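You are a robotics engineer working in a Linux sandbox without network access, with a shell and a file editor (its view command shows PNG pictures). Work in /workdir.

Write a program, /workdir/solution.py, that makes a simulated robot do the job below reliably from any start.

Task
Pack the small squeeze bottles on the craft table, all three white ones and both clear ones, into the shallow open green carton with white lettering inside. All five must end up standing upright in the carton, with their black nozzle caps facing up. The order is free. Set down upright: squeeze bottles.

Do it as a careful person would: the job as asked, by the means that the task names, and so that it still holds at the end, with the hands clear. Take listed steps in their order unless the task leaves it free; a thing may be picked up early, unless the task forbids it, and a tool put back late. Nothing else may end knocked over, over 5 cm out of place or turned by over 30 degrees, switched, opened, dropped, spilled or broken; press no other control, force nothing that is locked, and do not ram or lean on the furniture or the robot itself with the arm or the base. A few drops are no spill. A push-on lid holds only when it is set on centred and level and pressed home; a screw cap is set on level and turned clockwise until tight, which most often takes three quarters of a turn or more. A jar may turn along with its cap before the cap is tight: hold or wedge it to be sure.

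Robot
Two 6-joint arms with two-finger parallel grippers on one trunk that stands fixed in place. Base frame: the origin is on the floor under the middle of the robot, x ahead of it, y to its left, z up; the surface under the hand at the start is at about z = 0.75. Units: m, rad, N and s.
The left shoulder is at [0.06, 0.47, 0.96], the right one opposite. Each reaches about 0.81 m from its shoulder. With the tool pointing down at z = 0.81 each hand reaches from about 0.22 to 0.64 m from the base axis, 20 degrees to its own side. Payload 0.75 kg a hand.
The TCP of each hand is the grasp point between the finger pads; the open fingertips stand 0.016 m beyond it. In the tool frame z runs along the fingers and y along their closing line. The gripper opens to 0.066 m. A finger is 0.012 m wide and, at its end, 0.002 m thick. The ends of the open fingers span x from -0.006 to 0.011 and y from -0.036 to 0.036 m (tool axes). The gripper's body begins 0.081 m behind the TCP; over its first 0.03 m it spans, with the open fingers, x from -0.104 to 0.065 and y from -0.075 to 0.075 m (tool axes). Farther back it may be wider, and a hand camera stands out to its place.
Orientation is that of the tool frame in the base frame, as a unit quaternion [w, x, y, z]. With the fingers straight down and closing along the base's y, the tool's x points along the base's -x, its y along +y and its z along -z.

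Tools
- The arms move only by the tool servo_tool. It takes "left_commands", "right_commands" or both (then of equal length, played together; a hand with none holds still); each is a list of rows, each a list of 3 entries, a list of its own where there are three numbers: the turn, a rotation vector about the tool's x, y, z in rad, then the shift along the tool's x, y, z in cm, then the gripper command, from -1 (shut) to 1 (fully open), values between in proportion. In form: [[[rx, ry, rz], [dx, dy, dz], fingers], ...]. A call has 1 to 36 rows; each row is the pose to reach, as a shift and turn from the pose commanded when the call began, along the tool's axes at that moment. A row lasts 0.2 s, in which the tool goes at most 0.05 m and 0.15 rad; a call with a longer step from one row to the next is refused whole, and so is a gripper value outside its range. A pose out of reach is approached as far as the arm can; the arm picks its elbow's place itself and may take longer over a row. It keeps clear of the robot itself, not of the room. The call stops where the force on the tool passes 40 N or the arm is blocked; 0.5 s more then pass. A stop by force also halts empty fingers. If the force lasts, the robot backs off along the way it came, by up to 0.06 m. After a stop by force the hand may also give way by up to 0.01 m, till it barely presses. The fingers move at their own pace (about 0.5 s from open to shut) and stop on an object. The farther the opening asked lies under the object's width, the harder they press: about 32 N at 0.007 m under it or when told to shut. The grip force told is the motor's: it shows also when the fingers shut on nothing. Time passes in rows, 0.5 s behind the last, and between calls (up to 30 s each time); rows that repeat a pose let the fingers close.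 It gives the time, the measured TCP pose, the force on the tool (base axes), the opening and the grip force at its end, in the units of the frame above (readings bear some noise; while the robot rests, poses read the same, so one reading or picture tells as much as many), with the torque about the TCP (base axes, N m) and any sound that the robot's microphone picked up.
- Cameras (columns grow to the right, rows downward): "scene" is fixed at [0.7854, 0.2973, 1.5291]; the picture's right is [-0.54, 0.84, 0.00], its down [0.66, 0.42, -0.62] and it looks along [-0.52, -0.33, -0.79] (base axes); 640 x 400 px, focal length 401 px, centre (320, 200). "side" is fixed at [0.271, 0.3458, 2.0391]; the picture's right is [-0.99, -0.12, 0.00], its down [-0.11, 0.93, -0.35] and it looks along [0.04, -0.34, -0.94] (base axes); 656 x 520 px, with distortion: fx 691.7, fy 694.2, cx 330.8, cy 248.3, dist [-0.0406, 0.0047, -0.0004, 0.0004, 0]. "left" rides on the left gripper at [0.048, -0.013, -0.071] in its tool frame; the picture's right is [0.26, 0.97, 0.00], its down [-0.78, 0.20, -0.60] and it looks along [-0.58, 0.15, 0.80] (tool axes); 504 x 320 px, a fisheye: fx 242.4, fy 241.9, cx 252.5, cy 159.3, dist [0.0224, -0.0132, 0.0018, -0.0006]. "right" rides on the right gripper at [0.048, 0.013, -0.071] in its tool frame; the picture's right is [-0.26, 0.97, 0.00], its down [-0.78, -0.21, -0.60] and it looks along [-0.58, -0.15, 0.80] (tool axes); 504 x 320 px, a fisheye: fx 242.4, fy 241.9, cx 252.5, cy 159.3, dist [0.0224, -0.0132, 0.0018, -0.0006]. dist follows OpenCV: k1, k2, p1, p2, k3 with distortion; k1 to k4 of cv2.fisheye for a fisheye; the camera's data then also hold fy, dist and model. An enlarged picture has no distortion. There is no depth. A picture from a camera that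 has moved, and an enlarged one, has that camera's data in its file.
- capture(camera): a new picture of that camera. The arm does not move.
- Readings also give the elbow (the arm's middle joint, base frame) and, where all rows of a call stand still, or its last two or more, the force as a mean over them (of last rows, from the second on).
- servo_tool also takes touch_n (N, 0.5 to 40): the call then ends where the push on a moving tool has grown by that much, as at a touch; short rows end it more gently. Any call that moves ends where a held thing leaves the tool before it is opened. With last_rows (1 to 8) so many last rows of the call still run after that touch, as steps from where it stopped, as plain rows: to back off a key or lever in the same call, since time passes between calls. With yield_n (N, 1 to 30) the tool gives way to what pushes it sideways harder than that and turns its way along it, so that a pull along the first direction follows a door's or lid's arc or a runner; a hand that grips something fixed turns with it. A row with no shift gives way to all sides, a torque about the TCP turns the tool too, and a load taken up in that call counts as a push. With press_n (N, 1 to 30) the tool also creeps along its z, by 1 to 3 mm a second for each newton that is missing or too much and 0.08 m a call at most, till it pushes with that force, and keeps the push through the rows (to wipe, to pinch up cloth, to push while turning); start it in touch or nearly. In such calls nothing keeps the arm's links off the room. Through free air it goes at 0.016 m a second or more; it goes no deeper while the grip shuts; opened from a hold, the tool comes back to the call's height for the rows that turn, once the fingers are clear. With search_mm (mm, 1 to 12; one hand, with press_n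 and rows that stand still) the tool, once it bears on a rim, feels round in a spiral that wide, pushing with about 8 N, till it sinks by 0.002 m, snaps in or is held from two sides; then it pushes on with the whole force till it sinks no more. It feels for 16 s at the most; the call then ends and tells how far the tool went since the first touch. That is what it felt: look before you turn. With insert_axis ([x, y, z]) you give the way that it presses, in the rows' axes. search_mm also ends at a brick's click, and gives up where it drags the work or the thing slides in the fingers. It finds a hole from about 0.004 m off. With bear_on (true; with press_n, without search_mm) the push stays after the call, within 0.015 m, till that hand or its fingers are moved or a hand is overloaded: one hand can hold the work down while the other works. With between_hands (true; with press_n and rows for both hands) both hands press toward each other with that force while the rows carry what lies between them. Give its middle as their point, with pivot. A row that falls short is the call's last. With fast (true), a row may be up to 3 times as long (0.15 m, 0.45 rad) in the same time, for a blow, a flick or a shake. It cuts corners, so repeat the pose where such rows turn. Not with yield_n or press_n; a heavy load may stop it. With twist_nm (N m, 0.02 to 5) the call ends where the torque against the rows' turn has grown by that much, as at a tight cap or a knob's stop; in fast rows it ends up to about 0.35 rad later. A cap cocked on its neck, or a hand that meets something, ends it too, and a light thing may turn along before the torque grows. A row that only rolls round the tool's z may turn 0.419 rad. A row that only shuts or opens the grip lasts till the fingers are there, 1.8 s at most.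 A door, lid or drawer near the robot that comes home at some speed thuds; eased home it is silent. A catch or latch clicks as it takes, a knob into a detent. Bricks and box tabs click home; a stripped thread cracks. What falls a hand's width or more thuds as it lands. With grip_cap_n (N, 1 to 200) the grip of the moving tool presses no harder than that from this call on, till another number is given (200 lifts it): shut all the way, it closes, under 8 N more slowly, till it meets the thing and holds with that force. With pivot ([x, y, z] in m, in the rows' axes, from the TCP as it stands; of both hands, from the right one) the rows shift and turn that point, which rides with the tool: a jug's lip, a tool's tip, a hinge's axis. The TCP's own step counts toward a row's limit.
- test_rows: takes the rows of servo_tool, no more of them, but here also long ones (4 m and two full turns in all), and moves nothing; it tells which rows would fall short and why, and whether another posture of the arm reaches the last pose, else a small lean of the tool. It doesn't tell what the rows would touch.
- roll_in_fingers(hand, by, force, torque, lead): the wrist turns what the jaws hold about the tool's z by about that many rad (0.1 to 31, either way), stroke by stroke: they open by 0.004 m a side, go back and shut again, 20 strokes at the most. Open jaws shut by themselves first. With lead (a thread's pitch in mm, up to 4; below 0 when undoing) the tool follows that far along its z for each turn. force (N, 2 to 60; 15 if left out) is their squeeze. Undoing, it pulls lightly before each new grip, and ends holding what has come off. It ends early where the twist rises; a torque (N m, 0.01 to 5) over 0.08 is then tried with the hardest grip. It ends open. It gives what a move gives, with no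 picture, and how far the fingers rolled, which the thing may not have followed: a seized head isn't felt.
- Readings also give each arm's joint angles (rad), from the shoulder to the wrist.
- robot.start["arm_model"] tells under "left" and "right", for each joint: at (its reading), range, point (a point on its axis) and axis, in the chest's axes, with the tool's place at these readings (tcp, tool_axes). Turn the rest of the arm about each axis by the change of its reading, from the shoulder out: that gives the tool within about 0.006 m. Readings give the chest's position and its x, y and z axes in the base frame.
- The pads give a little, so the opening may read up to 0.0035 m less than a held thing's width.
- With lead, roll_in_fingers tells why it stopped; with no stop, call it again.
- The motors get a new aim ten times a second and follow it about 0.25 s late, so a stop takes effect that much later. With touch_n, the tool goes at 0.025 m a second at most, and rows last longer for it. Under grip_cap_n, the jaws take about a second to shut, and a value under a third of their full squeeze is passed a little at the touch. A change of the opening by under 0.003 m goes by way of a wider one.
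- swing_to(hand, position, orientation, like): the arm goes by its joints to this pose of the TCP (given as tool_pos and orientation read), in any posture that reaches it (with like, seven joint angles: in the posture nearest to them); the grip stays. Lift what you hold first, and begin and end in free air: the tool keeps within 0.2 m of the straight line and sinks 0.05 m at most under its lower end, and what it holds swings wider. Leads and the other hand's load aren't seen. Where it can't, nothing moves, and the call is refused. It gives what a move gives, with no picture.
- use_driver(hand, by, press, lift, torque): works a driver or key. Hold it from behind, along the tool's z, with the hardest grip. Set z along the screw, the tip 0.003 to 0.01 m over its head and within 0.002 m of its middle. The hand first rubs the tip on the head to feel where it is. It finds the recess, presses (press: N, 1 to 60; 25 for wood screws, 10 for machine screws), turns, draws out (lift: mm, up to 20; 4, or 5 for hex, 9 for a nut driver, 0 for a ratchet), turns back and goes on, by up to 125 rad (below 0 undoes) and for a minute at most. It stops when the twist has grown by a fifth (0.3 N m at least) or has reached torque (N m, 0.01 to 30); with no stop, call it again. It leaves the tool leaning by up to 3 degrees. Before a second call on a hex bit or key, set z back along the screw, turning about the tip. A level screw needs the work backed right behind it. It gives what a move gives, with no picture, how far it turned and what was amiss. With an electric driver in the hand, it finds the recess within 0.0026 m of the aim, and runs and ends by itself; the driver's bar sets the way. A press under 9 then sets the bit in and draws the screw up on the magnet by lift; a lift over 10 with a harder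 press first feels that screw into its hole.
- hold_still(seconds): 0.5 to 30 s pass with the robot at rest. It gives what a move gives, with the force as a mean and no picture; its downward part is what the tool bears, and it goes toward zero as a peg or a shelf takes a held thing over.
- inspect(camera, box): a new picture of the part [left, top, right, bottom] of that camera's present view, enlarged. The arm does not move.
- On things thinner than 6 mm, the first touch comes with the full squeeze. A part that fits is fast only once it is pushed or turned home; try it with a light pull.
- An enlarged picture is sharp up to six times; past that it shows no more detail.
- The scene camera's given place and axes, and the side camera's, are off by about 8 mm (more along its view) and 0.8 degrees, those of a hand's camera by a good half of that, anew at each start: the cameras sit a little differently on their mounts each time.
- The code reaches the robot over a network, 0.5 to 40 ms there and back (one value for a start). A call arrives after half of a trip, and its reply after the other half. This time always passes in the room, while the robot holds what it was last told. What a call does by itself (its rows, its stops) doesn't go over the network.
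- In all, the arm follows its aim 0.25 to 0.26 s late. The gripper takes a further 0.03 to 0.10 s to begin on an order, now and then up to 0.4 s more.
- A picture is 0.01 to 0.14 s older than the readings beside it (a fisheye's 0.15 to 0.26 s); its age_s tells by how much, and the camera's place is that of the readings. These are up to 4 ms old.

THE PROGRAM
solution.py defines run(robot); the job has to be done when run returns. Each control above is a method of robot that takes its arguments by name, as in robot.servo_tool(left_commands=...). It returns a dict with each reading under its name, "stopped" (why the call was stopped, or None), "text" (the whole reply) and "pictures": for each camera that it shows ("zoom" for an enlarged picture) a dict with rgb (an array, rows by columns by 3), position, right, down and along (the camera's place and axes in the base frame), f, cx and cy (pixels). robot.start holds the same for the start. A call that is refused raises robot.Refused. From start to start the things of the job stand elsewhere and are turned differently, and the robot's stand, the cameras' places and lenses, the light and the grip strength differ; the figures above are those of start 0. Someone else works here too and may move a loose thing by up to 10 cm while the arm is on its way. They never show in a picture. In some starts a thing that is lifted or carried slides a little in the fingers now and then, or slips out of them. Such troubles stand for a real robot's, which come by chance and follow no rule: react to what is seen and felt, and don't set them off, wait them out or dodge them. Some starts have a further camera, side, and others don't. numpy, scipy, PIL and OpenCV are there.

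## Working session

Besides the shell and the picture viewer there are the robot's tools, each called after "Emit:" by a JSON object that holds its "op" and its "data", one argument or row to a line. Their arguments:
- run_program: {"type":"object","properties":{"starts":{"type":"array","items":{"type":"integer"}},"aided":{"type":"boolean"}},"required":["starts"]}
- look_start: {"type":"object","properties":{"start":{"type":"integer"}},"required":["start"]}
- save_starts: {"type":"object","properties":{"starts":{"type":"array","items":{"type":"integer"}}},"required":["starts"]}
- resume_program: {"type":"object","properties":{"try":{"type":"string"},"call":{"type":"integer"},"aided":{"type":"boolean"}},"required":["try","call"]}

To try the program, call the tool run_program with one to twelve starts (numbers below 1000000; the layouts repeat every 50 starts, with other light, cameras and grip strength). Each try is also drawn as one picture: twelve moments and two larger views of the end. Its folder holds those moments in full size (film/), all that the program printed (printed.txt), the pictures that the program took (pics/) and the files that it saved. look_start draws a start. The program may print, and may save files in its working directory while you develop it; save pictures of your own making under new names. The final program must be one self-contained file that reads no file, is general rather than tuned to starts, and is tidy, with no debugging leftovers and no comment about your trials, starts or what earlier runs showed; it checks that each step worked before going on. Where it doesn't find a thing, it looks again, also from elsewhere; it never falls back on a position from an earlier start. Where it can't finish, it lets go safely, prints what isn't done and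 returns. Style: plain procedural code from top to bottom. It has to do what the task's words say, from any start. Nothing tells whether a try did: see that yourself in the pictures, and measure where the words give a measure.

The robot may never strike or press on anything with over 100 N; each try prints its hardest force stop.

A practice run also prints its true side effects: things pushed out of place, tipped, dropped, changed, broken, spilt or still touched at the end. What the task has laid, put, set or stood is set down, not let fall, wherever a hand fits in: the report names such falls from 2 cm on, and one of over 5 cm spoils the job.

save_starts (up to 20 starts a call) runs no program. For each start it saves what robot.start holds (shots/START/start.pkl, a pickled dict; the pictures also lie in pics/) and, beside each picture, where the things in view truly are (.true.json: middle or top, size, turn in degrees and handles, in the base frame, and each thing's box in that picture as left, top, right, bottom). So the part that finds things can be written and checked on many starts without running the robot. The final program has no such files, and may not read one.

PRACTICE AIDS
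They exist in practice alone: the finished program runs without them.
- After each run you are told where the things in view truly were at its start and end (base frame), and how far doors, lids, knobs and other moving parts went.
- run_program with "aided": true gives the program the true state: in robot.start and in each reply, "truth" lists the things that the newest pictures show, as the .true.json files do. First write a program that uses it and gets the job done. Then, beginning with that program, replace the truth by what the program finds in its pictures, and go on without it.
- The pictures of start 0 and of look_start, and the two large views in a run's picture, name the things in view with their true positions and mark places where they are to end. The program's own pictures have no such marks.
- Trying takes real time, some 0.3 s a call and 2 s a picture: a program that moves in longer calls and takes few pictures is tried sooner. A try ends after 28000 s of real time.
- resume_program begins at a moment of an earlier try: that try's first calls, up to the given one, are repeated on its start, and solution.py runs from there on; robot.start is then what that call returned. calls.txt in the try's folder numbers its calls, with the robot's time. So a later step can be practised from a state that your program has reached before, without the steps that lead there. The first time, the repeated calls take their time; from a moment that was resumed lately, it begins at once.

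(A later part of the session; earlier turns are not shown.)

```bash
cd /workdir && wc -l dev/v6.py && sed -n 1,330p dev/v6.py
```

```text
1212 dev/v6.py
"""Packs the five squeeze bottles upright into the shallow green carton.

A fixed camera maps the table before every step, which also checks the step before. The hand cameras guide
each grasp and set-down. A pose is [x, y, z, heading, bank, tilt]; a bottle is a pair (foot, axis).
"""
import functools
import itertools

import cv2
import numpy as np
from scipy import ndimage
from scipy.optimize import least_squares
from scipy.spatial.transform import Rotation

UP = np.array([0.0, 0.0, 1.0])
HANDS = ("left", "right")
BOTTLES = 5
ROUNDS = 30

# Heights and sizes of the table, the carton (half length, half width) and a bottle.
TABLE, FLOOR, RIM = 0.75, 0.774, 0.786
CARTON = np.array([0.109, 0.0735])
RADIUS, MIDDLE, COLLAR = 0.018, 0.05, 0.086

# The arm, its finger openings and the choices open to the planner.
LINK, WRIST, SPAN = 0.303, 0.2, 0.588
TRAVEL, STAND_OFF = 0.985, 0.925
SHUT, LOOSE, WIDE, FULL = 0.0, 0.048, 0.06, 0.066
SQUEEZE = 35
TILTS = np.radians([0, 10, 20, 28, 36, 45, 55, 65])
RAISING, TURNING = np.radians([-55, -45, 45, 55, 65]), np.radians([-105, -90, -75, -60, 60, 75, 90, 105, 120])
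PINCHES = [(hold, opening) for hold in (MIDDLE, 0.035, 0.018, 0.06) for opening in (WIDE, LOOSE)]
SPINS = np.radians(np.arange(-180, 180, 15))
SLOTS = np.array(list(itertools.product(np.linspace(-0.069, 0.069, 7), (-0.033, 0, 0.033))))
SLOPES = (0, 0.28, 0.55)
TOO_COSTLY, LEFT_OUT = 45.0, 250.0
HANDY = np.array([0.36, 0.0])
LOOKOUTS = np.array([(x, y, TABLE) for y in (0.1, -0.1, 0.34, -0.34) for x in (0.32, 0.56)])

# A bottle's silhouette (radius, height, rounding, slope, part) and the two rims of its black cap.
LOWER, CAP, UPPER, NOZZLE, BODY = range(5)
PROFILE = [(11.5, 81, 0, 0, CAP), (11.5, 85, 0, 0, CAP), (11.5, 89, 0, 0, CAP), (11.5, 90, 4.4, 30, CAP),
           (11.5, 90, 4.4, 50, CAP), (5.3, 104, 0, 8, NOZZLE), (4.8, 110, 0, 8, NOZZLE), (3.2, 117, 0, 12, NOZZLE),
           (18, 65, 13, 15, BODY), *[(18, z, 0, 0, BODY) for z in (8, 20, 32, 44, 54, 62)],
           *[(18, 2.2, 2.2, slope, BODY) for slope in (-30, -55, -78)]]
CONTOUR = np.array([(r / 1e3, z / 1e3, rounding / 1e3, np.radians(90 + side * (slope - 90)), part)
                    for r, z, rounding, slope, part in PROFILE for side in (1, -1)]).T
ARCS = np.array([(0.01135, 0.078, np.radians(a), 1, LOWER) for a in range(-66, 67, 22)]
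                + [(0.0069, 0.0945, np.radians(a), -1, UPPER) for a in range(-50, 51, 25)]).T
PART = np.r_[CONTOUR[4], ARCS[4]]

# Points along the carton's walls, and the way that each wall faces.
WALLS, FACING = np.array([(n + t * n[::-1], n) for n in np.array([(1, 0), (-1, 0), (0, 1), (0, -1)])
                          for t in np.linspace(-0.92, 0.92, 10 if n[0] else 14)]).transpose(1, 0, 2)

# Scores that a fitted outline needs.
SURE, LIKELY, FAINT = 0.72, 0.6, 0.42

# The state of each arm, and the place of each fixed camera on the map.
arms, eyes = {}, {}


# ---------------------------------------------------------------- geometry

def length(v):
    return np.linalg.norm(v, axis=-1)


def unit(v):
    return v / (length(v)[..., None] + 1e-12)


def angle(a, b):
    return np.arccos(np.clip((a * b).sum(-1), -1, 1))


def turn(vector):
    return Rotation.from_rotvec(vector).as_matrix()


def turn_between(a, b):
    return turn(unit(np.cross(a, b)) * angle(a, b))


def mesh(*axes):
    return np.stack(np.meshgrid(*axes, indexing="ij"), -1).reshape(-1, len(axes))


def in_carton(carton, local):
    return np.r_[carton[:2], FLOOR] + local @ turn(carton[2] * UP)[:, :2].T


def beyond_walls(carton, points):
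    return np.abs((points[..., :2] - carton[:2]) @ turn(carton[2] * UP)[:2, :2]) - CARTON


def upright(bottle):
    return bottle[1][2] > 0.9


def packed(bottle):
    return upright(bottle) and bottle[0][2] > (TABLE + FLOOR) / 2


def middle(bottle):
    return bottle[0] + MIDDLE * bottle[1]


def apart(a, b):
    return length((middle(a) - middle(b))[:2])


def body_gap(a, b):
    """The gap between two bottles, seen from above."""
    first, second = (foot[:2] + np.linspace(0.015, 0.105, 5)[:, None] * axis[:2] for foot, axis in (a, b))
    return length(first[:, None] - second).min() - 2 * RADIUS


# ---------------------------------------------------------------- pictures

def project(cam, points):
    d = points - cam["position"]
    x, y, z = d @ cam["right"], d @ cam["down"], d @ cam["along"]
    k = cam.get("dist")
    if cam.get("model") == "fisheye":
        r = np.hypot(x, y) + 1e-9
        t = np.arctan2(r, z)
        q = t * t
        s = t * (1 + q * (k[0] + q * (k[1] + q * (k[2] + q * k[3])))) / r
        x, y = x * s, y * s
    else:
        x, y = x / np.maximum(z, 1e-3), y / np.maximum(z, 1e-3)
        if k is not None:
            q = x * x + y * y
            s = 1 + q * (k[0] + q * (k[1] + q * k[4]))
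            x, y = (x * s + 2 * k[2] * x * y + k[3] * (q + 2 * x * x),
                    y * s + 2 * k[3] * x * y + k[2] * (q + 2 * y * y))
    return np.stack([cam["cx"] + cam["f"] * x, cam["cy"] + cam.get("fy", cam["f"]) * y], -1)


def carried(cam, position, rot=np.eye(3)):
    return dict(cam, position=position + rot @ cam["position"], **{k: rot @ cam[k] for k in ("right", "down", "along")})


def placement(cam):
    return {k: cam[k] for k in ("position", "right", "down", "along")}


def develop(picture):
    """Adds the maps that outlines are matched against: brightness, greenness and edge direction."""
    rgb = cv2.GaussianBlur(picture["rgb"].astype(np.float32), (0, 0), 0.6)
    grey = rgb.mean(2)
    exposure = float(np.percentile(grey, 75))
    dy, dx = np.gradient(rgb, axis=(0, 1))
    flow = cv2.GaussianBlur(np.stack([dx * dx - dy * dy, 2 * dx * dy, dx * dx + dy * dy], 2).sum(3), (0, 0), 0.7)
    return dict(picture, colour=rgb, light=np.log(grey + 15), bright=np.clip(5 * grey / exposure - 2, 0, 1),
                green=100 * (rgb[..., 1] - rgb[..., 0]) / exposure, flow=flow[..., :2] / (flow[..., 2:] + 12))


def sample(image, pixels):
    grid = pixels.astype(np.float32) - 0.5
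    return np.concatenate([cv2.remap(image, grid[i:i + 30000], None, cv2.INTER_LINEAR, borderValue=(np.nan,) * 3)
                           for i in range(0, len(grid), 30000)])


def contrast(image, pixels, normals, reach):
    return np.nan_to_num(sample(image, pixels + reach * normals) - sample(image, pixels - reach * normals))


def climb(score, x, steps, rounds):
    """Pattern search for the highest score, halving the steps each round."""
    ways = mesh(*[(0, -step, step) for step in steps])
    for _ in range(rounds):
        for _ in range(8):
            best = score(x + ways).argmax()
            x = x + ways[best]
            if best == 0:
                break
        ways = ways / 2
    return x


def snap(outline, strength, x, prior, reaches):
    """Pulls an outline onto the strongest edges within each reach (pixels) in turn."""
    for reach in reaches:
        pixels, normals = outline(x[None])
        across = np.arange(-reach, reach + 0.01, 0.25)
        found = strength(pixels + across[:, None, None] * normals, normals, 1)
        best = across[found.argmax(0)]
        weight = np.clip(found.max(0), 0, 1) * (np.abs(best) < reach)
        edges = pixels + best[:, None] * normals

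        def misfit(x):
            off = np.nan_to_num(((outline(x[None])[0] - edges) * normals).sum(-1)[0]) / (0.25 * reach)
            return np.r_[weight * off * (1 + off ** 2) ** -0.4, prior(x[None])[0]]

        x = least_squares(misfit, x, x_scale=0.01, max_nfev=8).x
    return x


def mount_shift(cam):
    """How far a hand camera (given in tool axes) sits off its stated place, from the open fingers' outline."""
    corners = np.array([[0.0122, 0.0477, -0.0086], [0.0082, 0.0334, 0.0164],
                        [-0.0019, 0.0332, 0.0164], [-0.0139, 0.0363, -0.0186]])
    points, ahead = [], []
    for side, (i, count) in itertools.product((-1, 1), enumerate((8, 3, 8))):
        a, b = corners[i] * [1, side, 1], corners[i + 1] * [1, side, 1]
        points += [a + (b - a) * (k + 0.5) / count for k in range(count)]
        ahead += [side * unit(b - a) * 0.001] * count
    points = np.array(points)
    outward = unit(project(cam, points + ahead) - project(cam, points))[:, ::-1] * [-1, 1]

    def score(shifts, reach):
        return np.tanh(3 * contrast(cam["light"], project(cam, points - shifts[:, None]), outward, reach)).mean(1)

    grid = mesh(*[np.arange(-0.014, 0.0141, 0.002)] * 3)
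    shifts = np.array([climb(lambda x: score(x, 1.2), x, [0.001] * 3, 4) for x in grid[np.argsort(-score(grid, 3))[:20]]])
    return shifts[score(shifts, 1.2).argmax()]


# ---------------------------------------------------------------- bottles in a picture

def bottle_outline(cam, feet, axes):
    """Pixels and outward normals of the outlines that bottles in these poses would show."""
    axes = np.broadcast_to(axes, feet.shape)
    eye = cam["position"] - feet
    height = (eye * axes).sum(1, keepdims=True)
    front = eye - height * axes
    away = length(front)[:, None] + 1e-6
    frame = np.stack([front / away, np.cross(axes, front / away), axes], 1)
    r, z, rounding, slope, _ = CONTOUR
    rise = np.arctan2(height - z, away)
    forward = np.minimum(r / away, 1) * (np.cos(slope) * np.cos(rise)) ** 2 - np.sin(slope) * np.sin(rise)
    normals = np.stack(np.broadcast_arrays(forward, np.cos(slope), np.sin(slope) * np.cos(rise)), -1)
    points = z[:, None] * UP + (r - rounding)[:, None] * unit(normals * [1, 1, 0]) + rounding[:, None] * normals
    r, z, a, sign, _ = ARCS
    out = sign[:, None] * unit(np.stack([(height - z) * np.cos(a), (height - z) * np.sin(a), r - away * np.cos(a)], -1))
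    rims = np.broadcast_to(np.stack([r * np.cos(a), r * np.sin(a), z], -1), out.shape)
    points = feet[:, None] + np.concatenate([points, rims], 1) @ frame
    pixels = project(cam, points)
    return pixels, unit(project(cam, points + 0.001 * np.concatenate([normals, out], 1) @ frame) - pixels)


def edge_reach(cam, points):
    return np.clip(0.002 * cam["f"] / length(cam["position"] - points), 1, 3.5)


def bottle_score(cam, feet, axes):
    """Near 1 where a dark cap lies between a lighter nozzle and body, with edges running along the outline."""
    pixels, normals = bottle_outline(cam, feet, axes)
    step = np.tanh(2 * contrast(cam["light"], pixels, normals, edge_reach(cam, feet + COLLAR * axes)[:, None, None]))
    flow, (nx, ny) = np.nan_to_num(sample(cam["flow"], pixels)), np.moveaxis(normals, -1, 0)
    along = flow[..., 0] * (nx * nx - ny * ny) + 2 * flow[..., 1] * nx * ny
    lower, sides, upper = (step[:, PART == part].mean(1) for part in (LOWER, CAP, UPPER))
    return (0.15 * (lower + sides + upper + np.minimum(lower, upper))
            + sum(weight * along[:, PART == part].mean(1) for part, weight in ((CAP, 0.1), (NOZZLE, 0.05), (BODY, 0.25))))


def bottle_edges(cam, pixels, normals, reach):
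    step = contrast(cam["colour"], pixels, normals, reach)
    return np.where(PART < NOZZLE, step.mean(-1), length(step) / 1.7) / 20


def fit_bottle(cam, bottle, prior):
    """The best fitting bottle near a guess, and its score. The prior gives misfits in standard deviations."""
    foot, axis = bottle
    collar = foot + COLLAR * axis
    view = unit(cam["position"] - collar)
    side = unit(np.cross(axis, view))

    def pose(x):
        axes = unit(axis + x[:, 3:] @ [side, np.cross(side, axis)])
        return collar + x[:, :3] @ [side, np.cross(view, side), view] - COLLAR * axes, axes

    x = climb(lambda x: bottle_score(cam, *pose(x)) - 0.004 * (prior(*pose(x)) ** 2).sum(1), np.zeros(5),
              [0.0015, 0.0015, 0.04 * length(cam["position"] - collar), 0.05, 0.05], 2)
    x = snap(lambda x: bottle_outline(cam, *pose(x)), functools.partial(bottle_edges, cam), x,
             lambda x: prior(*pose(x)), (edge_reach(cam, collar) + 1, 2, 1.5))
    feet, axes = pose(x[None])
    return (feet[0], axes[0]), bottle_score(cam, feet, axes)[0]


def resting(guess, pivot, lean, drop, slide):
    """Prior for a bottle that rests as guessed, seen by a camera that may be turned a little about the pivot."""
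    foot, axis = guess

    def prior(feet, axes):
        shift = feet + MIDDLE * axes - middle(guess)
        if not upright(guess):
            return np.c_[shift / [slide, slide, 3 * drop], (axes - axis) / [0.2, 0.2, 3 * lean]]
        return np.c_[shift[:, :2] / slide, (((feet - pivot) * axes).sum(1) + pivot[2] - foot[2]) / drop, axes[:, :2] / lean]

    return prior


def best_guesses(cam, feet, axes, count):
    """The best scoring of these bottles, each with its cap at another place in the picture."""
    scores, collars = bottle_score(cam, feet, axes), feet + COLLAR * axes
    pixels, guesses = project(cam, collars), []
    while len(guesses) < count and scores.max() > (0.3 if guesses else -1):
        best = scores.argmax()
        guesses.append((feet[best], axes[best]))
        scores[length(pixels - pixels[best]) < 4 * edge_reach(cam, collars[best])] = -1
    return guesses


def bottles_near(cam, bottle, radius, rise, prior, count):
    """Fits from a guess and from the best few places around it."""
    steps = np.arange(-radius, radius + 1e-4, 0.002)
    feet = bottle[0] + mesh(steps, steps, np.linspace(-rise, rise, 5))
    guesses = best_guesses(cam, feet, np.broadcast_to(bottle[1], feet.shape), count)
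    return [fit_bottle(cam, guess, prior) for guess in guesses + [bottle]]


def dark_caps(cam, carton, axes):
    """Feet and axes of the bottles, resting in the carton or on the table, whose caps would lie on dark spots."""
    height = COLLAR * axes[0, 2] + RADIUS * length(axes[0, :2])
    grid, found = mesh(np.arange(0.12, 0.82, 0.0025), np.arange(-0.62, 0.62, 0.0025), [FLOOR + height]), []
    grid = grid[length(grid - cam["position"]) < cam["range"]]
    sight = grid - cam["position"]
    views, lower = unit(-sight), grid + sight * (TABLE - FLOOR) / sight[:, 2:]
    for axis in axes:
        outside = beyond_walls(carton, grid - (COLLAR - MIDDLE) * axis).max(1) > -0.014
        collars = np.where(outside[:, None], lower, grid)
        front = unit(views - np.outer(views @ axis, axis))
        cap, nozzle, shoulder = sample(cam["light"], project(cam, np.stack(
            [collars + r * front + z * axis for r, z in ((0.011, 0.001), (0.004, 0.014), (0.017, -0.017))], 1))).T
        feet = collars[(nozzle - cap > 0.1) & (shoulder - cap > 0.2)] - COLLAR * axis
        found.append(np.c_[feet, np.broadcast_to(axis, feet.shape)])
    return np.hsplit(np.concatenate(found), 2)
```

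```bash
cd /workdir && sed -n 330,700p dev/v6.py
```

```text
    return np.hsplit(np.concatenate(found), 2)


def same_cap(cam, a, b):
    first, second = (foot + COLLAR * axis - cam["position"] for foot, axis in (a, b))
    return length(np.cross(unit(first), second)) < 0.012


def find_bottles(cam, carton, slopes=()):
    """Fits of everything like a bottle that stands, or has fallen and lies at one of the slopes; the best first."""
    fits, distinct = [], []
    fallen = [turn(np.outer(SPINS, UP)) @ [np.cos(slope), 0, np.sin(slope)] for slope in slopes]
    for axes in [UP[None]] + fallen:
        feet, axes = dark_caps(cam, carton, axes)
        for guess in best_guesses(cam, feet, axes, 12) if len(feet) else []:
            (foot, axis), score = fit_bottle(cam, guess, resting(guess, guess[0], cam["lean"], 0.1 * cam["lean"], 1))
            fits.append(((foot, UP), score) if upright(guess) else ((foot, axis), score - 0.1 * abs(axis[2])))
    for bottle, score in sorted(fits, key=lambda fit: -fit[1]):
        if not any(same_cap(cam, bottle, other) for other, _ in distinct):
            distinct.append((bottle, score))
    return distinct


# ---------------------------------------------------------------- the carton in a picture

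def carton_outline(cam, carton, pivot, x):
    """Silhouettes of a carton (x, y, yaw) shifted by x[:, :3], with the camera turned about the pivot by x[:, 3:]."""
    rot = turn(x[:, 3:])
    frame = turn(carton[2] * UP).T @ rot
    centre = pivot + (np.r_[carton[:2], TABLE] + x[:, :3] - pivot)[:, None] @ rot
    eye = (cam["position"] - centre) @ frame.transpose(0, 2, 1)
    near = ((eye[..., :2] - WALLS * CARTON) * FACING).sum(-1) > 0
    points = centre + WALLS * CARTON @ frame[:, :2] + np.where(near, 0, RIM - TABLE)[..., None] * frame[:, 2:]
    pixels = project(cam, points)
    along = unit(project(cam, points + 0.001 * FACING[:, ::-1] * [-1, 1] @ frame[:, :2]) - pixels)
    return pixels, along[..., ::-1] * [-1, 1]


def carton_edges(cam, pixels, normals, reach):
    table = np.nan_to_num(sample(cam["bright"], pixels + (reach + 1) * normals))
    return -contrast(cam["green"], pixels, normals, reach) * table / 15


def carton_score(cam, carton, pivot=TABLE * UP, x=np.zeros((1, 6)), reach=2):
    return np.tanh(carton_edges(cam, *carton_outline(cam, carton, pivot, x), reach) / 1.5).mean(1)


def fit_carton(cam, carton, pivot, spread, grid):
    """The best x for carton_outline, from a grid of guesses and with these standard deviations, and its score."""
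    reach = np.clip(0.005 * cam["f"] / length(cam["position"] - np.r_[carton[:2], FLOOR]), 2, 8)

    def score(x, reach):
        return carton_score(cam, carton, pivot, x, reach) - 0.003 * ((x / spread) ** 2).sum(1)

    x = climb(lambda x: score(x, 0.6 * reach), grid[score(grid, reach).argmax()],
              np.minimum(spread, [0.003] * 3 + [0.02] * 3), 2)
    x = snap(functools.partial(carton_outline, cam, carton, pivot), functools.partial(carton_edges, cam), x,
             lambda x: x / spread, (reach, 0.5 * reach + 1, 2))
    return x, carton_score(cam, carton, pivot, x[None])[0]


def find_carton(cam):
    """Tries the carton's outline all around the green parts within reach, since glare may whiten half of it."""
    xs, ys = np.arange(0.2, 0.7, 0.008), np.arange(-0.36, 0.36, 0.008)
    centres = mesh(xs, ys, [FLOOR])
    ring = np.array([turn(a * UP)[0] * r for a in np.arange(0, 6.2, 0.4) for r in (0.03, 0.06)])
    green = (sample(cam["green"], project(cam, centres[:, None] + ring)) > 6).mean(1)
    seeds = (green > 0.6 * green.max()).reshape(len(xs), -1)
    centres = centres[ndimage.binary_dilation(seeds, iterations=10).ravel()]
    if not len(centres):
        return np.zeros(3), 0
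    yaws = np.radians(range(0, 180, 6))
    scores = [carton_score(cam, np.r_[0, 0, yaw], x=np.c_[centres[:, :2], np.zeros((len(centres), 4))], reach=3) for yaw in yaws]
    i, j = np.unravel_index(np.argmax(scores), np.shape(scores))
    x, score = fit_carton(cam, np.r_[centres[j, :2], yaws[i]], np.r_[centres[j, :2], TABLE],
                          np.array([0.05, 0.05, 0.015, 1e-4, 1e-4, 0.3]), np.zeros((1, 6)))
    sight = np.r_[centres[j, :2], FLOOR] + x[:3] @ turn(x[5] * UP) - cam["position"]
    centre = cam["position"] + sight * (FLOOR - cam["position"][2]) / sight[2]
    return np.r_[centre[:2], yaws[i] - x[5]], score


# ---------------------------------------------------------------- moving an arm

def read(reply):
    for hand, arm in arms.items():
        w, x, y, z = reply[hand + "_orientation"]
        arm.update(pos=np.array(reply[hand + "_tool_pos"]), rot=Rotation.from_quat([x, y, z, w]).as_matrix(),
                   width=reply[hand + "_gripper_width"])


def set_up(robot):
    """Per arm: 'offset' leads from the map to its readings, 'skew' from its read attitude to the true one."""
    pictures = robot.start["pictures"]
    eyes.update({name: placement(pictures[name]) for name in ("scene", "side") if name in pictures})
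    for hand in HANDS:
        shoulder = np.add(robot.start["arm_model"][hand]["point"][1], robot.start["chest position"])
        arms[hand] = dict(shoulder=shoulder, offset=np.zeros(3), skew=np.eye(3), aligned_on=None,
                          opening=FULL, load=None, origin=None, astray=False, parked=False, failures=[])
    read(robot.start)
    for hand, arm in arms.items():
        cam = carried(develop(pictures[hand]), -arm["rot"].T @ arm["pos"], arm["rot"].T)
        arm.update(aim=(arm["pos"], arm["rot"]), mount=placement(carried(cam, mount_shift(cam))))


def attitude(poses):
    rots = Rotation.from_euler("ZXY", poses[..., 3:].reshape(-1, 3) * [1, 1, -1]).as_matrix() * [-1, 1, -1]
    return rots.reshape(poses.shape[:-1] + (3, 3))


def bearing(hand, points):
    out = points[..., :2] - arms[hand]["shoulder"][:2]
    return np.arctan2(out[..., 1], out[..., 0])


def pose_of(hand, points, rots):
    swerve = (np.arctan2(-rots[..., 0, 1], rots[..., 1, 1]) - bearing(hand, points) + np.pi) % (2 * np.pi) - np.pi
    angles = [bearing(hand, points) + swerve, np.arcsin(np.clip(rots[..., 2, 1], -1, 1)),
              np.arctan2(-rots[..., 2, 0], -rots[..., 2, 2])]
    return np.concatenate([points, np.stack(angles, -1)], -1)


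def aim(hand):
    position, rot = arms[hand]["aim"]
    return pose_of(hand, position, rot @ arms[hand]["skew"])


def present_pose(hand):
    arm = arms[hand]
    return pose_of(hand, arm["pos"], arm["rot"] @ arm["skew"])


def shifted(poses, shift):
    return np.concatenate([poses[..., :3] + shift, poses[..., 3:]], -1)


def at_height(poses, z):
    return shifted(poses, (z - poses[..., 2:3]) * UP)


def backed(poses, distance):
    return shifted(poses, -distance * attitude(poses)[..., 2])


def stand_off(poses):
    steepness = np.maximum(-attitude(poses)[..., 2:, 2], 0.1)
    return backed(poses, np.clip((STAND_OFF - poses[..., 2:3]) / steepness, 0, 0.2))


def beside(hand, swing=0.0, reach=0.23):
    """A pose near the shoulder, swung outward by this angle."""
    shoulder = arms[hand]["shoulder"]
    heading = swing * np.sign(shoulder[1])
    return np.r_[shoulder + turn(heading * UP) @ [reach, 0, 0.1], heading, 0, 0]


def forearm(wrist):
    """The forearm's direction, with the elbow up and the wrist at this place relative to the shoulder."""
    out, slope = unit(wrist), np.arccos(np.minimum(length(wrist) / (2 * LINK), 1))[..., None]
    return out * np.cos(slope) - np.cross(out, unit(np.cross(UP, wrist))) * np.sin(slope)


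def parking_place(hand):
    """The pose beside the shoulder in which the arm hides least of the table from the scene camera."""
    shoulder, eye = arms[hand]["shoulder"], eyes["scene"]["position"]
    rays = unit(mesh(np.linspace(0.2, 0.62, 8), np.linspace(-0.36, 0.4, 13), [TABLE, TABLE + 0.1]) - eye)

    def hidden(pose):
        wrist = pose[:3] + WRIST * UP
        joints = np.array([shoulder, wrist - LINK * forearm(wrist - shoulder), wrist, pose[:3]]) - eye
        links = np.linspace(joints[:-1], joints[1:], 8).reshape(-1, 3)
        return ((length(np.cross(rays[:, None], links)) < 0.075) & (rays @ links.T > 0)).any(1).sum()

    return min((beside(hand, swing, reach) for swing in (1.05, 1.6) for reach in (0.23, 0.4)), key=hidden)


def rows(hand, path):
    arm = arms[hand]
    start, axes = arm["aim"]
    turns = Rotation.from_matrix(axes.T @ attitude(path) @ arm["skew"].T).as_rotvec()
    return {hand + "_commands": [[rotation.tolist(), shift.tolist(), 2 * arm["opening"] / FULL - 1]
                                 for rotation, shift in zip(turns, 100 * (path[:, :3] - start) @ axes)]}


def move(robot, hand, pose, step=0.04, hold=0, **options):
    """Goes straight to a pose, easing in and out. False if the robot stopped the move."""
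    arm, start = arms[hand], aim(hand)
    change = pose - start
    count = int(np.ceil(1.5 * max(length(change[:3]) / step, np.abs(change[3:]).sum() / 0.145, 1e-3)))
    t = np.minimum(np.arange(1, count + hold + 1) / count, 1)
    arm["parked"] = False
    for path in np.array_split(start + (t * t * (3 - 2 * t))[:, None] * change, int(np.ceil(len(t) / 36))):
        reply = robot.servo_tool(**rows(hand, path), **options)
        read(reply)
        dbg("move", hand, path[-1], "err", np.round(1000 * (arm["pos"] - path[-1, :3]), 1), "F", reply[hand + "_wrist_force"], "w", arm["width"], [l for l in reply["text"].split("\n") if "out of reach" in l] or "")
        arm["aim"] = path[-1, :3], attitude(path[-1]) @ arm["skew"].T
        if reply["stopped"] or "out of reach" in reply["text"]:
            arm.update(aim=(arm["pos"], arm["rot"]), astray=True)
            return not reply["stopped"] and length(pose[:3] - arm["pos"]) < 0.02
    return True


def settle(robot, hand, pose, tolerance, **options):
    """Goes to a pose and makes up for how far the soft arm trails. False if it is held back."""
    arm = arms[hand]
    for _ in range(3):
        lag = arm["aim"][0] - arm["pos"] if length(pose[:3] - arm["pos"]) < 0.06 else -0.005 * UP
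        if not move(robot, hand, shifted(pose, np.clip(lag, -0.015, [0.015, 0.015, 0.03])), 0.025, **options):
            return False
        if length(pose[:3] - arm["pos"]) < tolerance:
            break
    return length(pose[:3] - arm["pos"]) < tolerance + 0.006


def fingers(robot, hand, opening):
    arms[hand]["opening"] = opening
    return move(robot, hand, aim(hand), hold=5 if opening == SHUT else 3, grip_cap_n=SQUEEZE)


def holding(hand):
    arm = arms[hand]
    if arm["width"] < RADIUS:
        arm["load"] = None
    return arm["load"] is not None


def set_out(robot, hand, pose):
    """From the parking place to a pose, coming down to it from above all the bottles."""
    return all(move(robot, hand, point, 0.048) for point in (beside(hand), at_height(pose, max(pose[2], TRAVEL)), pose))


def regain_posture(robot, hand, pose):
    """After a stop or a move out of reach, brings the arm back to its elbow-up posture."""
    arm = arms[hand]
    rot = attitude(pose) @ arm["skew"].T
    x, y, z, w = Rotation.from_matrix(rot).as_quat()
    try:
        read(robot.swing_to(hand=hand, position=pose[:3].tolist(), orientation=[w, x, y, z], like=[0, -0.4, 0, 2, 0, 1.5, 0]))
        arm.update(aim=(pose[:3], rot), astray=False)
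    except robot.Refused as refusal:
        print(f"The {hand} arm keeps its posture: {refusal}")


def park(robot, hand):
    """Backs out, rises and swings aside, out of the cameras' way. A bottle in the hand stays there."""
    arm = arms[hand]
    if arm["parked"]:
        return
    if aim(hand)[2] < STAND_OFF - 0.01 and not holding(hand):
        move(robot, hand, shifted(stand_off(aim(hand)), 0.015 * UP), 0.02)
    for _ in range(3):
        if aim(hand)[2] >= TRAVEL or move(robot, hand, at_height(aim(hand), TRAVEL + 0.015)):
            break
    if not holding(hand):
        arm["opening"] = FULL
    ready = beside(hand)
    move(robot, hand, ready, 0.048)
    if arm["astray"]:
        regain_posture(robot, hand, ready)
    arm["parked"] = move(robot, hand, parking_place(hand), 0.048)


# ---------------------------------------------------------------- what an arm can do, and at what cost

def strain(hand, poses):
    """Cost of the arm's posture at each pose: infinite near full stretch, a straight wrist or a joint's end."""
    rot = attitude(poses) @ arms[hand]["skew"].T
    wrist = poses[..., :3] - WRIST * rot[..., 2] - arms[hand]["shoulder"]
    span, link = length(wrist), forearm(wrist)
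    hinge = unit(np.cross(link, rot[..., 2]))
    bend, roll, spin = angle(link, rot[..., 2]), angle(hinge, unit(np.cross(UP, wrist))), angle(hinge, rot[..., 1])
    possible = (length(wrist[..., :2]) > 0.1) & (span < SPAN) & (bend > 0.25) & (bend < 2.1) & (roll < 2.2) & (spin < 2.8)
    cost = (np.maximum(span - 0.555, 0) / 0.02) ** 2 + (np.maximum(0.55 - bend, 0) / 0.2) ** 2 + (roll / 1.7) ** 4
    return np.where(possible, cost, np.inf)


def gripper_balls(hand, opening):
    """Balls (x, y, z, radius in tool axes) that cover the fingers, their rail, the camera and the wrist."""
    balls = []
    for back, side, edge in itertools.product((0.002, 0.014, 0.028, 0.044, 0.062, 0.082), (-1, 1), (-1, 0, 1)):
        r = 0.002 + min(0.28 * back, 0.016)
        balls.append([0.003 + edge * (0.004 + 0.33 * min(back, 0.07) - r / 2), side * (opening / 2 + r), 0.016 - back, r])
    balls += [[x, y, -0.099, 0.018] for x in (-0.018, 0.018) for y in np.linspace(-0.066, 0.066, 7)]
    across = arms[hand]["mount"]["position"][1]
    balls += [[0.051, across, -0.076, 0.016], [0.048, across, -0.097, 0.018]]
    balls += [[-0.078, 0, -0.108, 0.03], [-0.05, 0, -0.13, 0.025]] + [[0, 0, z, 0.045] for z in (-0.14, -0.17, -0.2)]
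    return np.array(balls)


def swept(hand, poses, opening):
    """Centres and radii of the gripper's balls all along its way in to each pose."""
    balls = gripper_balls(hand, opening)
    centres = poses[..., None, :3] + balls[:, :3] @ attitude(poses).swapaxes(-1, -2)
    way_out = (stand_off(poses) - poses)[..., None, :3]
    stages = (0, 0.12, 0.25, 0.4, 0.55, 0.75, 1)
    return np.concatenate([centres + t * way_out for t in stages], -2), np.tile(balls[:, 3], len(stages))


def bottle_gap(balls, bottle):
    (centres, radii), (foot, axis) = balls, bottle
    along = (centres - foot) @ axis
    across = np.sqrt(np.maximum(((centres - foot) ** 2).sum(-1) - along ** 2, 0))
    gaps = [np.hypot(np.maximum(across - r, 0), along - np.clip(along, 0, top))
            for r, top in ((RADIUS, 0.072), (0.012, 0.094), (0.006, 0.123))]
    return (np.min(gaps, 0) - radii).min(-1)


def carton_gap(balls, carton):
    """Clearance from the carton's walls and floor, and from the table."""
    centres, radii = balls
    beyond, z = beyond_walls(carton, centres), centres[..., 2]
    inside = beyond.max(-1) < 0
    walls = np.hypot(np.where(inside, beyond.max(-1), length(np.maximum(beyond, 0))), np.maximum(z - RIM, 0))
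    return (np.minimum(walls, z - np.where(inside, FLOOR, TABLE)) - radii).min(-1)


def robot_gap(balls, hand):
    centres, radii = balls
    deck = np.hypot(np.maximum(centres[..., 0] - 0.175, 0), np.maximum(centres[..., 2] - 0.825, 0))
    column = length(centres[..., :2] - arms[hand]["shoulder"][:2]) - 0.09
    return (np.minimum(deck, column) - radii).min(-1)


def clearance(hand, pose, opening, bottles):
    """The least gap to the mapped bottles on the way in to a pose in the arm's readings."""
    balls = swept(hand, shifted(pose, -arms[hand]["offset"]), opening)
    return min([bottle_gap(balls, bottle) for bottle in bottles], default=1)


def crowding(gap):
    return 50.0 * (gap < 0.003) + 3 * (np.maximum(0.028 - gap, 0) / 0.02) ** 2


def grip_pose(hand, bottle, rots, hold):
    """Pinches a bottle this far from its foot; a lying one with the fingertips just off the table."""
    foot, axis = bottle
    point = foot + (hold - 0.008 * rots[..., 2] @ axis)[..., None] * axis - 0.003 * rots[..., 0]
    return pose_of(hand, point - (0 if upright(bottle) else 0.007 * rots[..., 2]), rots)


def options(bottle, tilts, opening, carton, others, hold=MIDDLE):
    """Costs, extra costs per other bottle, and poses of the grips on a bottle, by hand, tilt to its axis and spin."""
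    foot, axis = bottle
    shape = (len(HANDS), len(tilts), len(SPINS))
    costs, blocks, poses = np.zeros(shape), np.zeros((len(others),) + shape), np.zeros(shape + (6,))
    grips = attitude(mesh([0], [0], [0], SPINS, [0], tilts)).reshape(len(SPINS), -1, 3, 3).swapaxes(0, 1)
    for i, (hand, arm) in enumerate(arms.items()):
        side = unit(np.cross(axis, 0.01 * (foot - arm["shoulder"]) - UP))
        poses[i] = grip_pose(hand, bottle, np.column_stack([np.cross(side, axis), side, axis]) @ grips, hold)
        reached = shifted(poses[i], arm["offset"])
        stops = [shifted(reached, -0.015 * UP), stand_off(reached), at_height(reached, TRAVEL + 0.01)]
        costs[i] = (strain(hand, np.array(stops)).max(0) + 2 * angle(attitude(reached)[..., 2], -UP) ** 2
                    + 0.3 * (reached[..., 3] - bearing(hand, reached)) ** 2 + 1.5 * (tilts[:, None] < 0))
        change = poses[i][..., None, :] - np.reshape(arm["failures"], (-1, 6))
        costs[i] += 3 * (length(change * [12, 12, 12, 1, 1, 1]) < 0.45).sum(-1) ** 2 + (length(change[..., :3]) < 0.04).sum(-1)
        possible = np.isfinite(costs[i])
        if not possible.any():
            continue
        balls = swept(hand, poses[i][possible], opening)
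        costs[i][possible] += (crowding(carton_gap(balls, carton) + 0.008)
                               + crowding(robot_gap((balls[0] + arm["offset"], balls[1]), hand) + 0.004))
        for n, other in enumerate(others):
            if 0.02 < apart(bottle, other) < 0.3:
                blocks[n, i][possible] = crowding(bottle_gap(balls, other))
    return costs, blocks, poses


def reachable(robot, hand, poses):
    """Asks the robot whether the arm can follow these mapped poses from its parking place."""
    stops = [aim(hand), beside(hand)] + [shifted(pose, arms[hand]["offset"]) for pose in poses]
    path = np.array([a + (b - a) * t for a, b in zip(stops, stops[1:]) for t in (1 / 3, 2 / 3, 1)])
    try:
```

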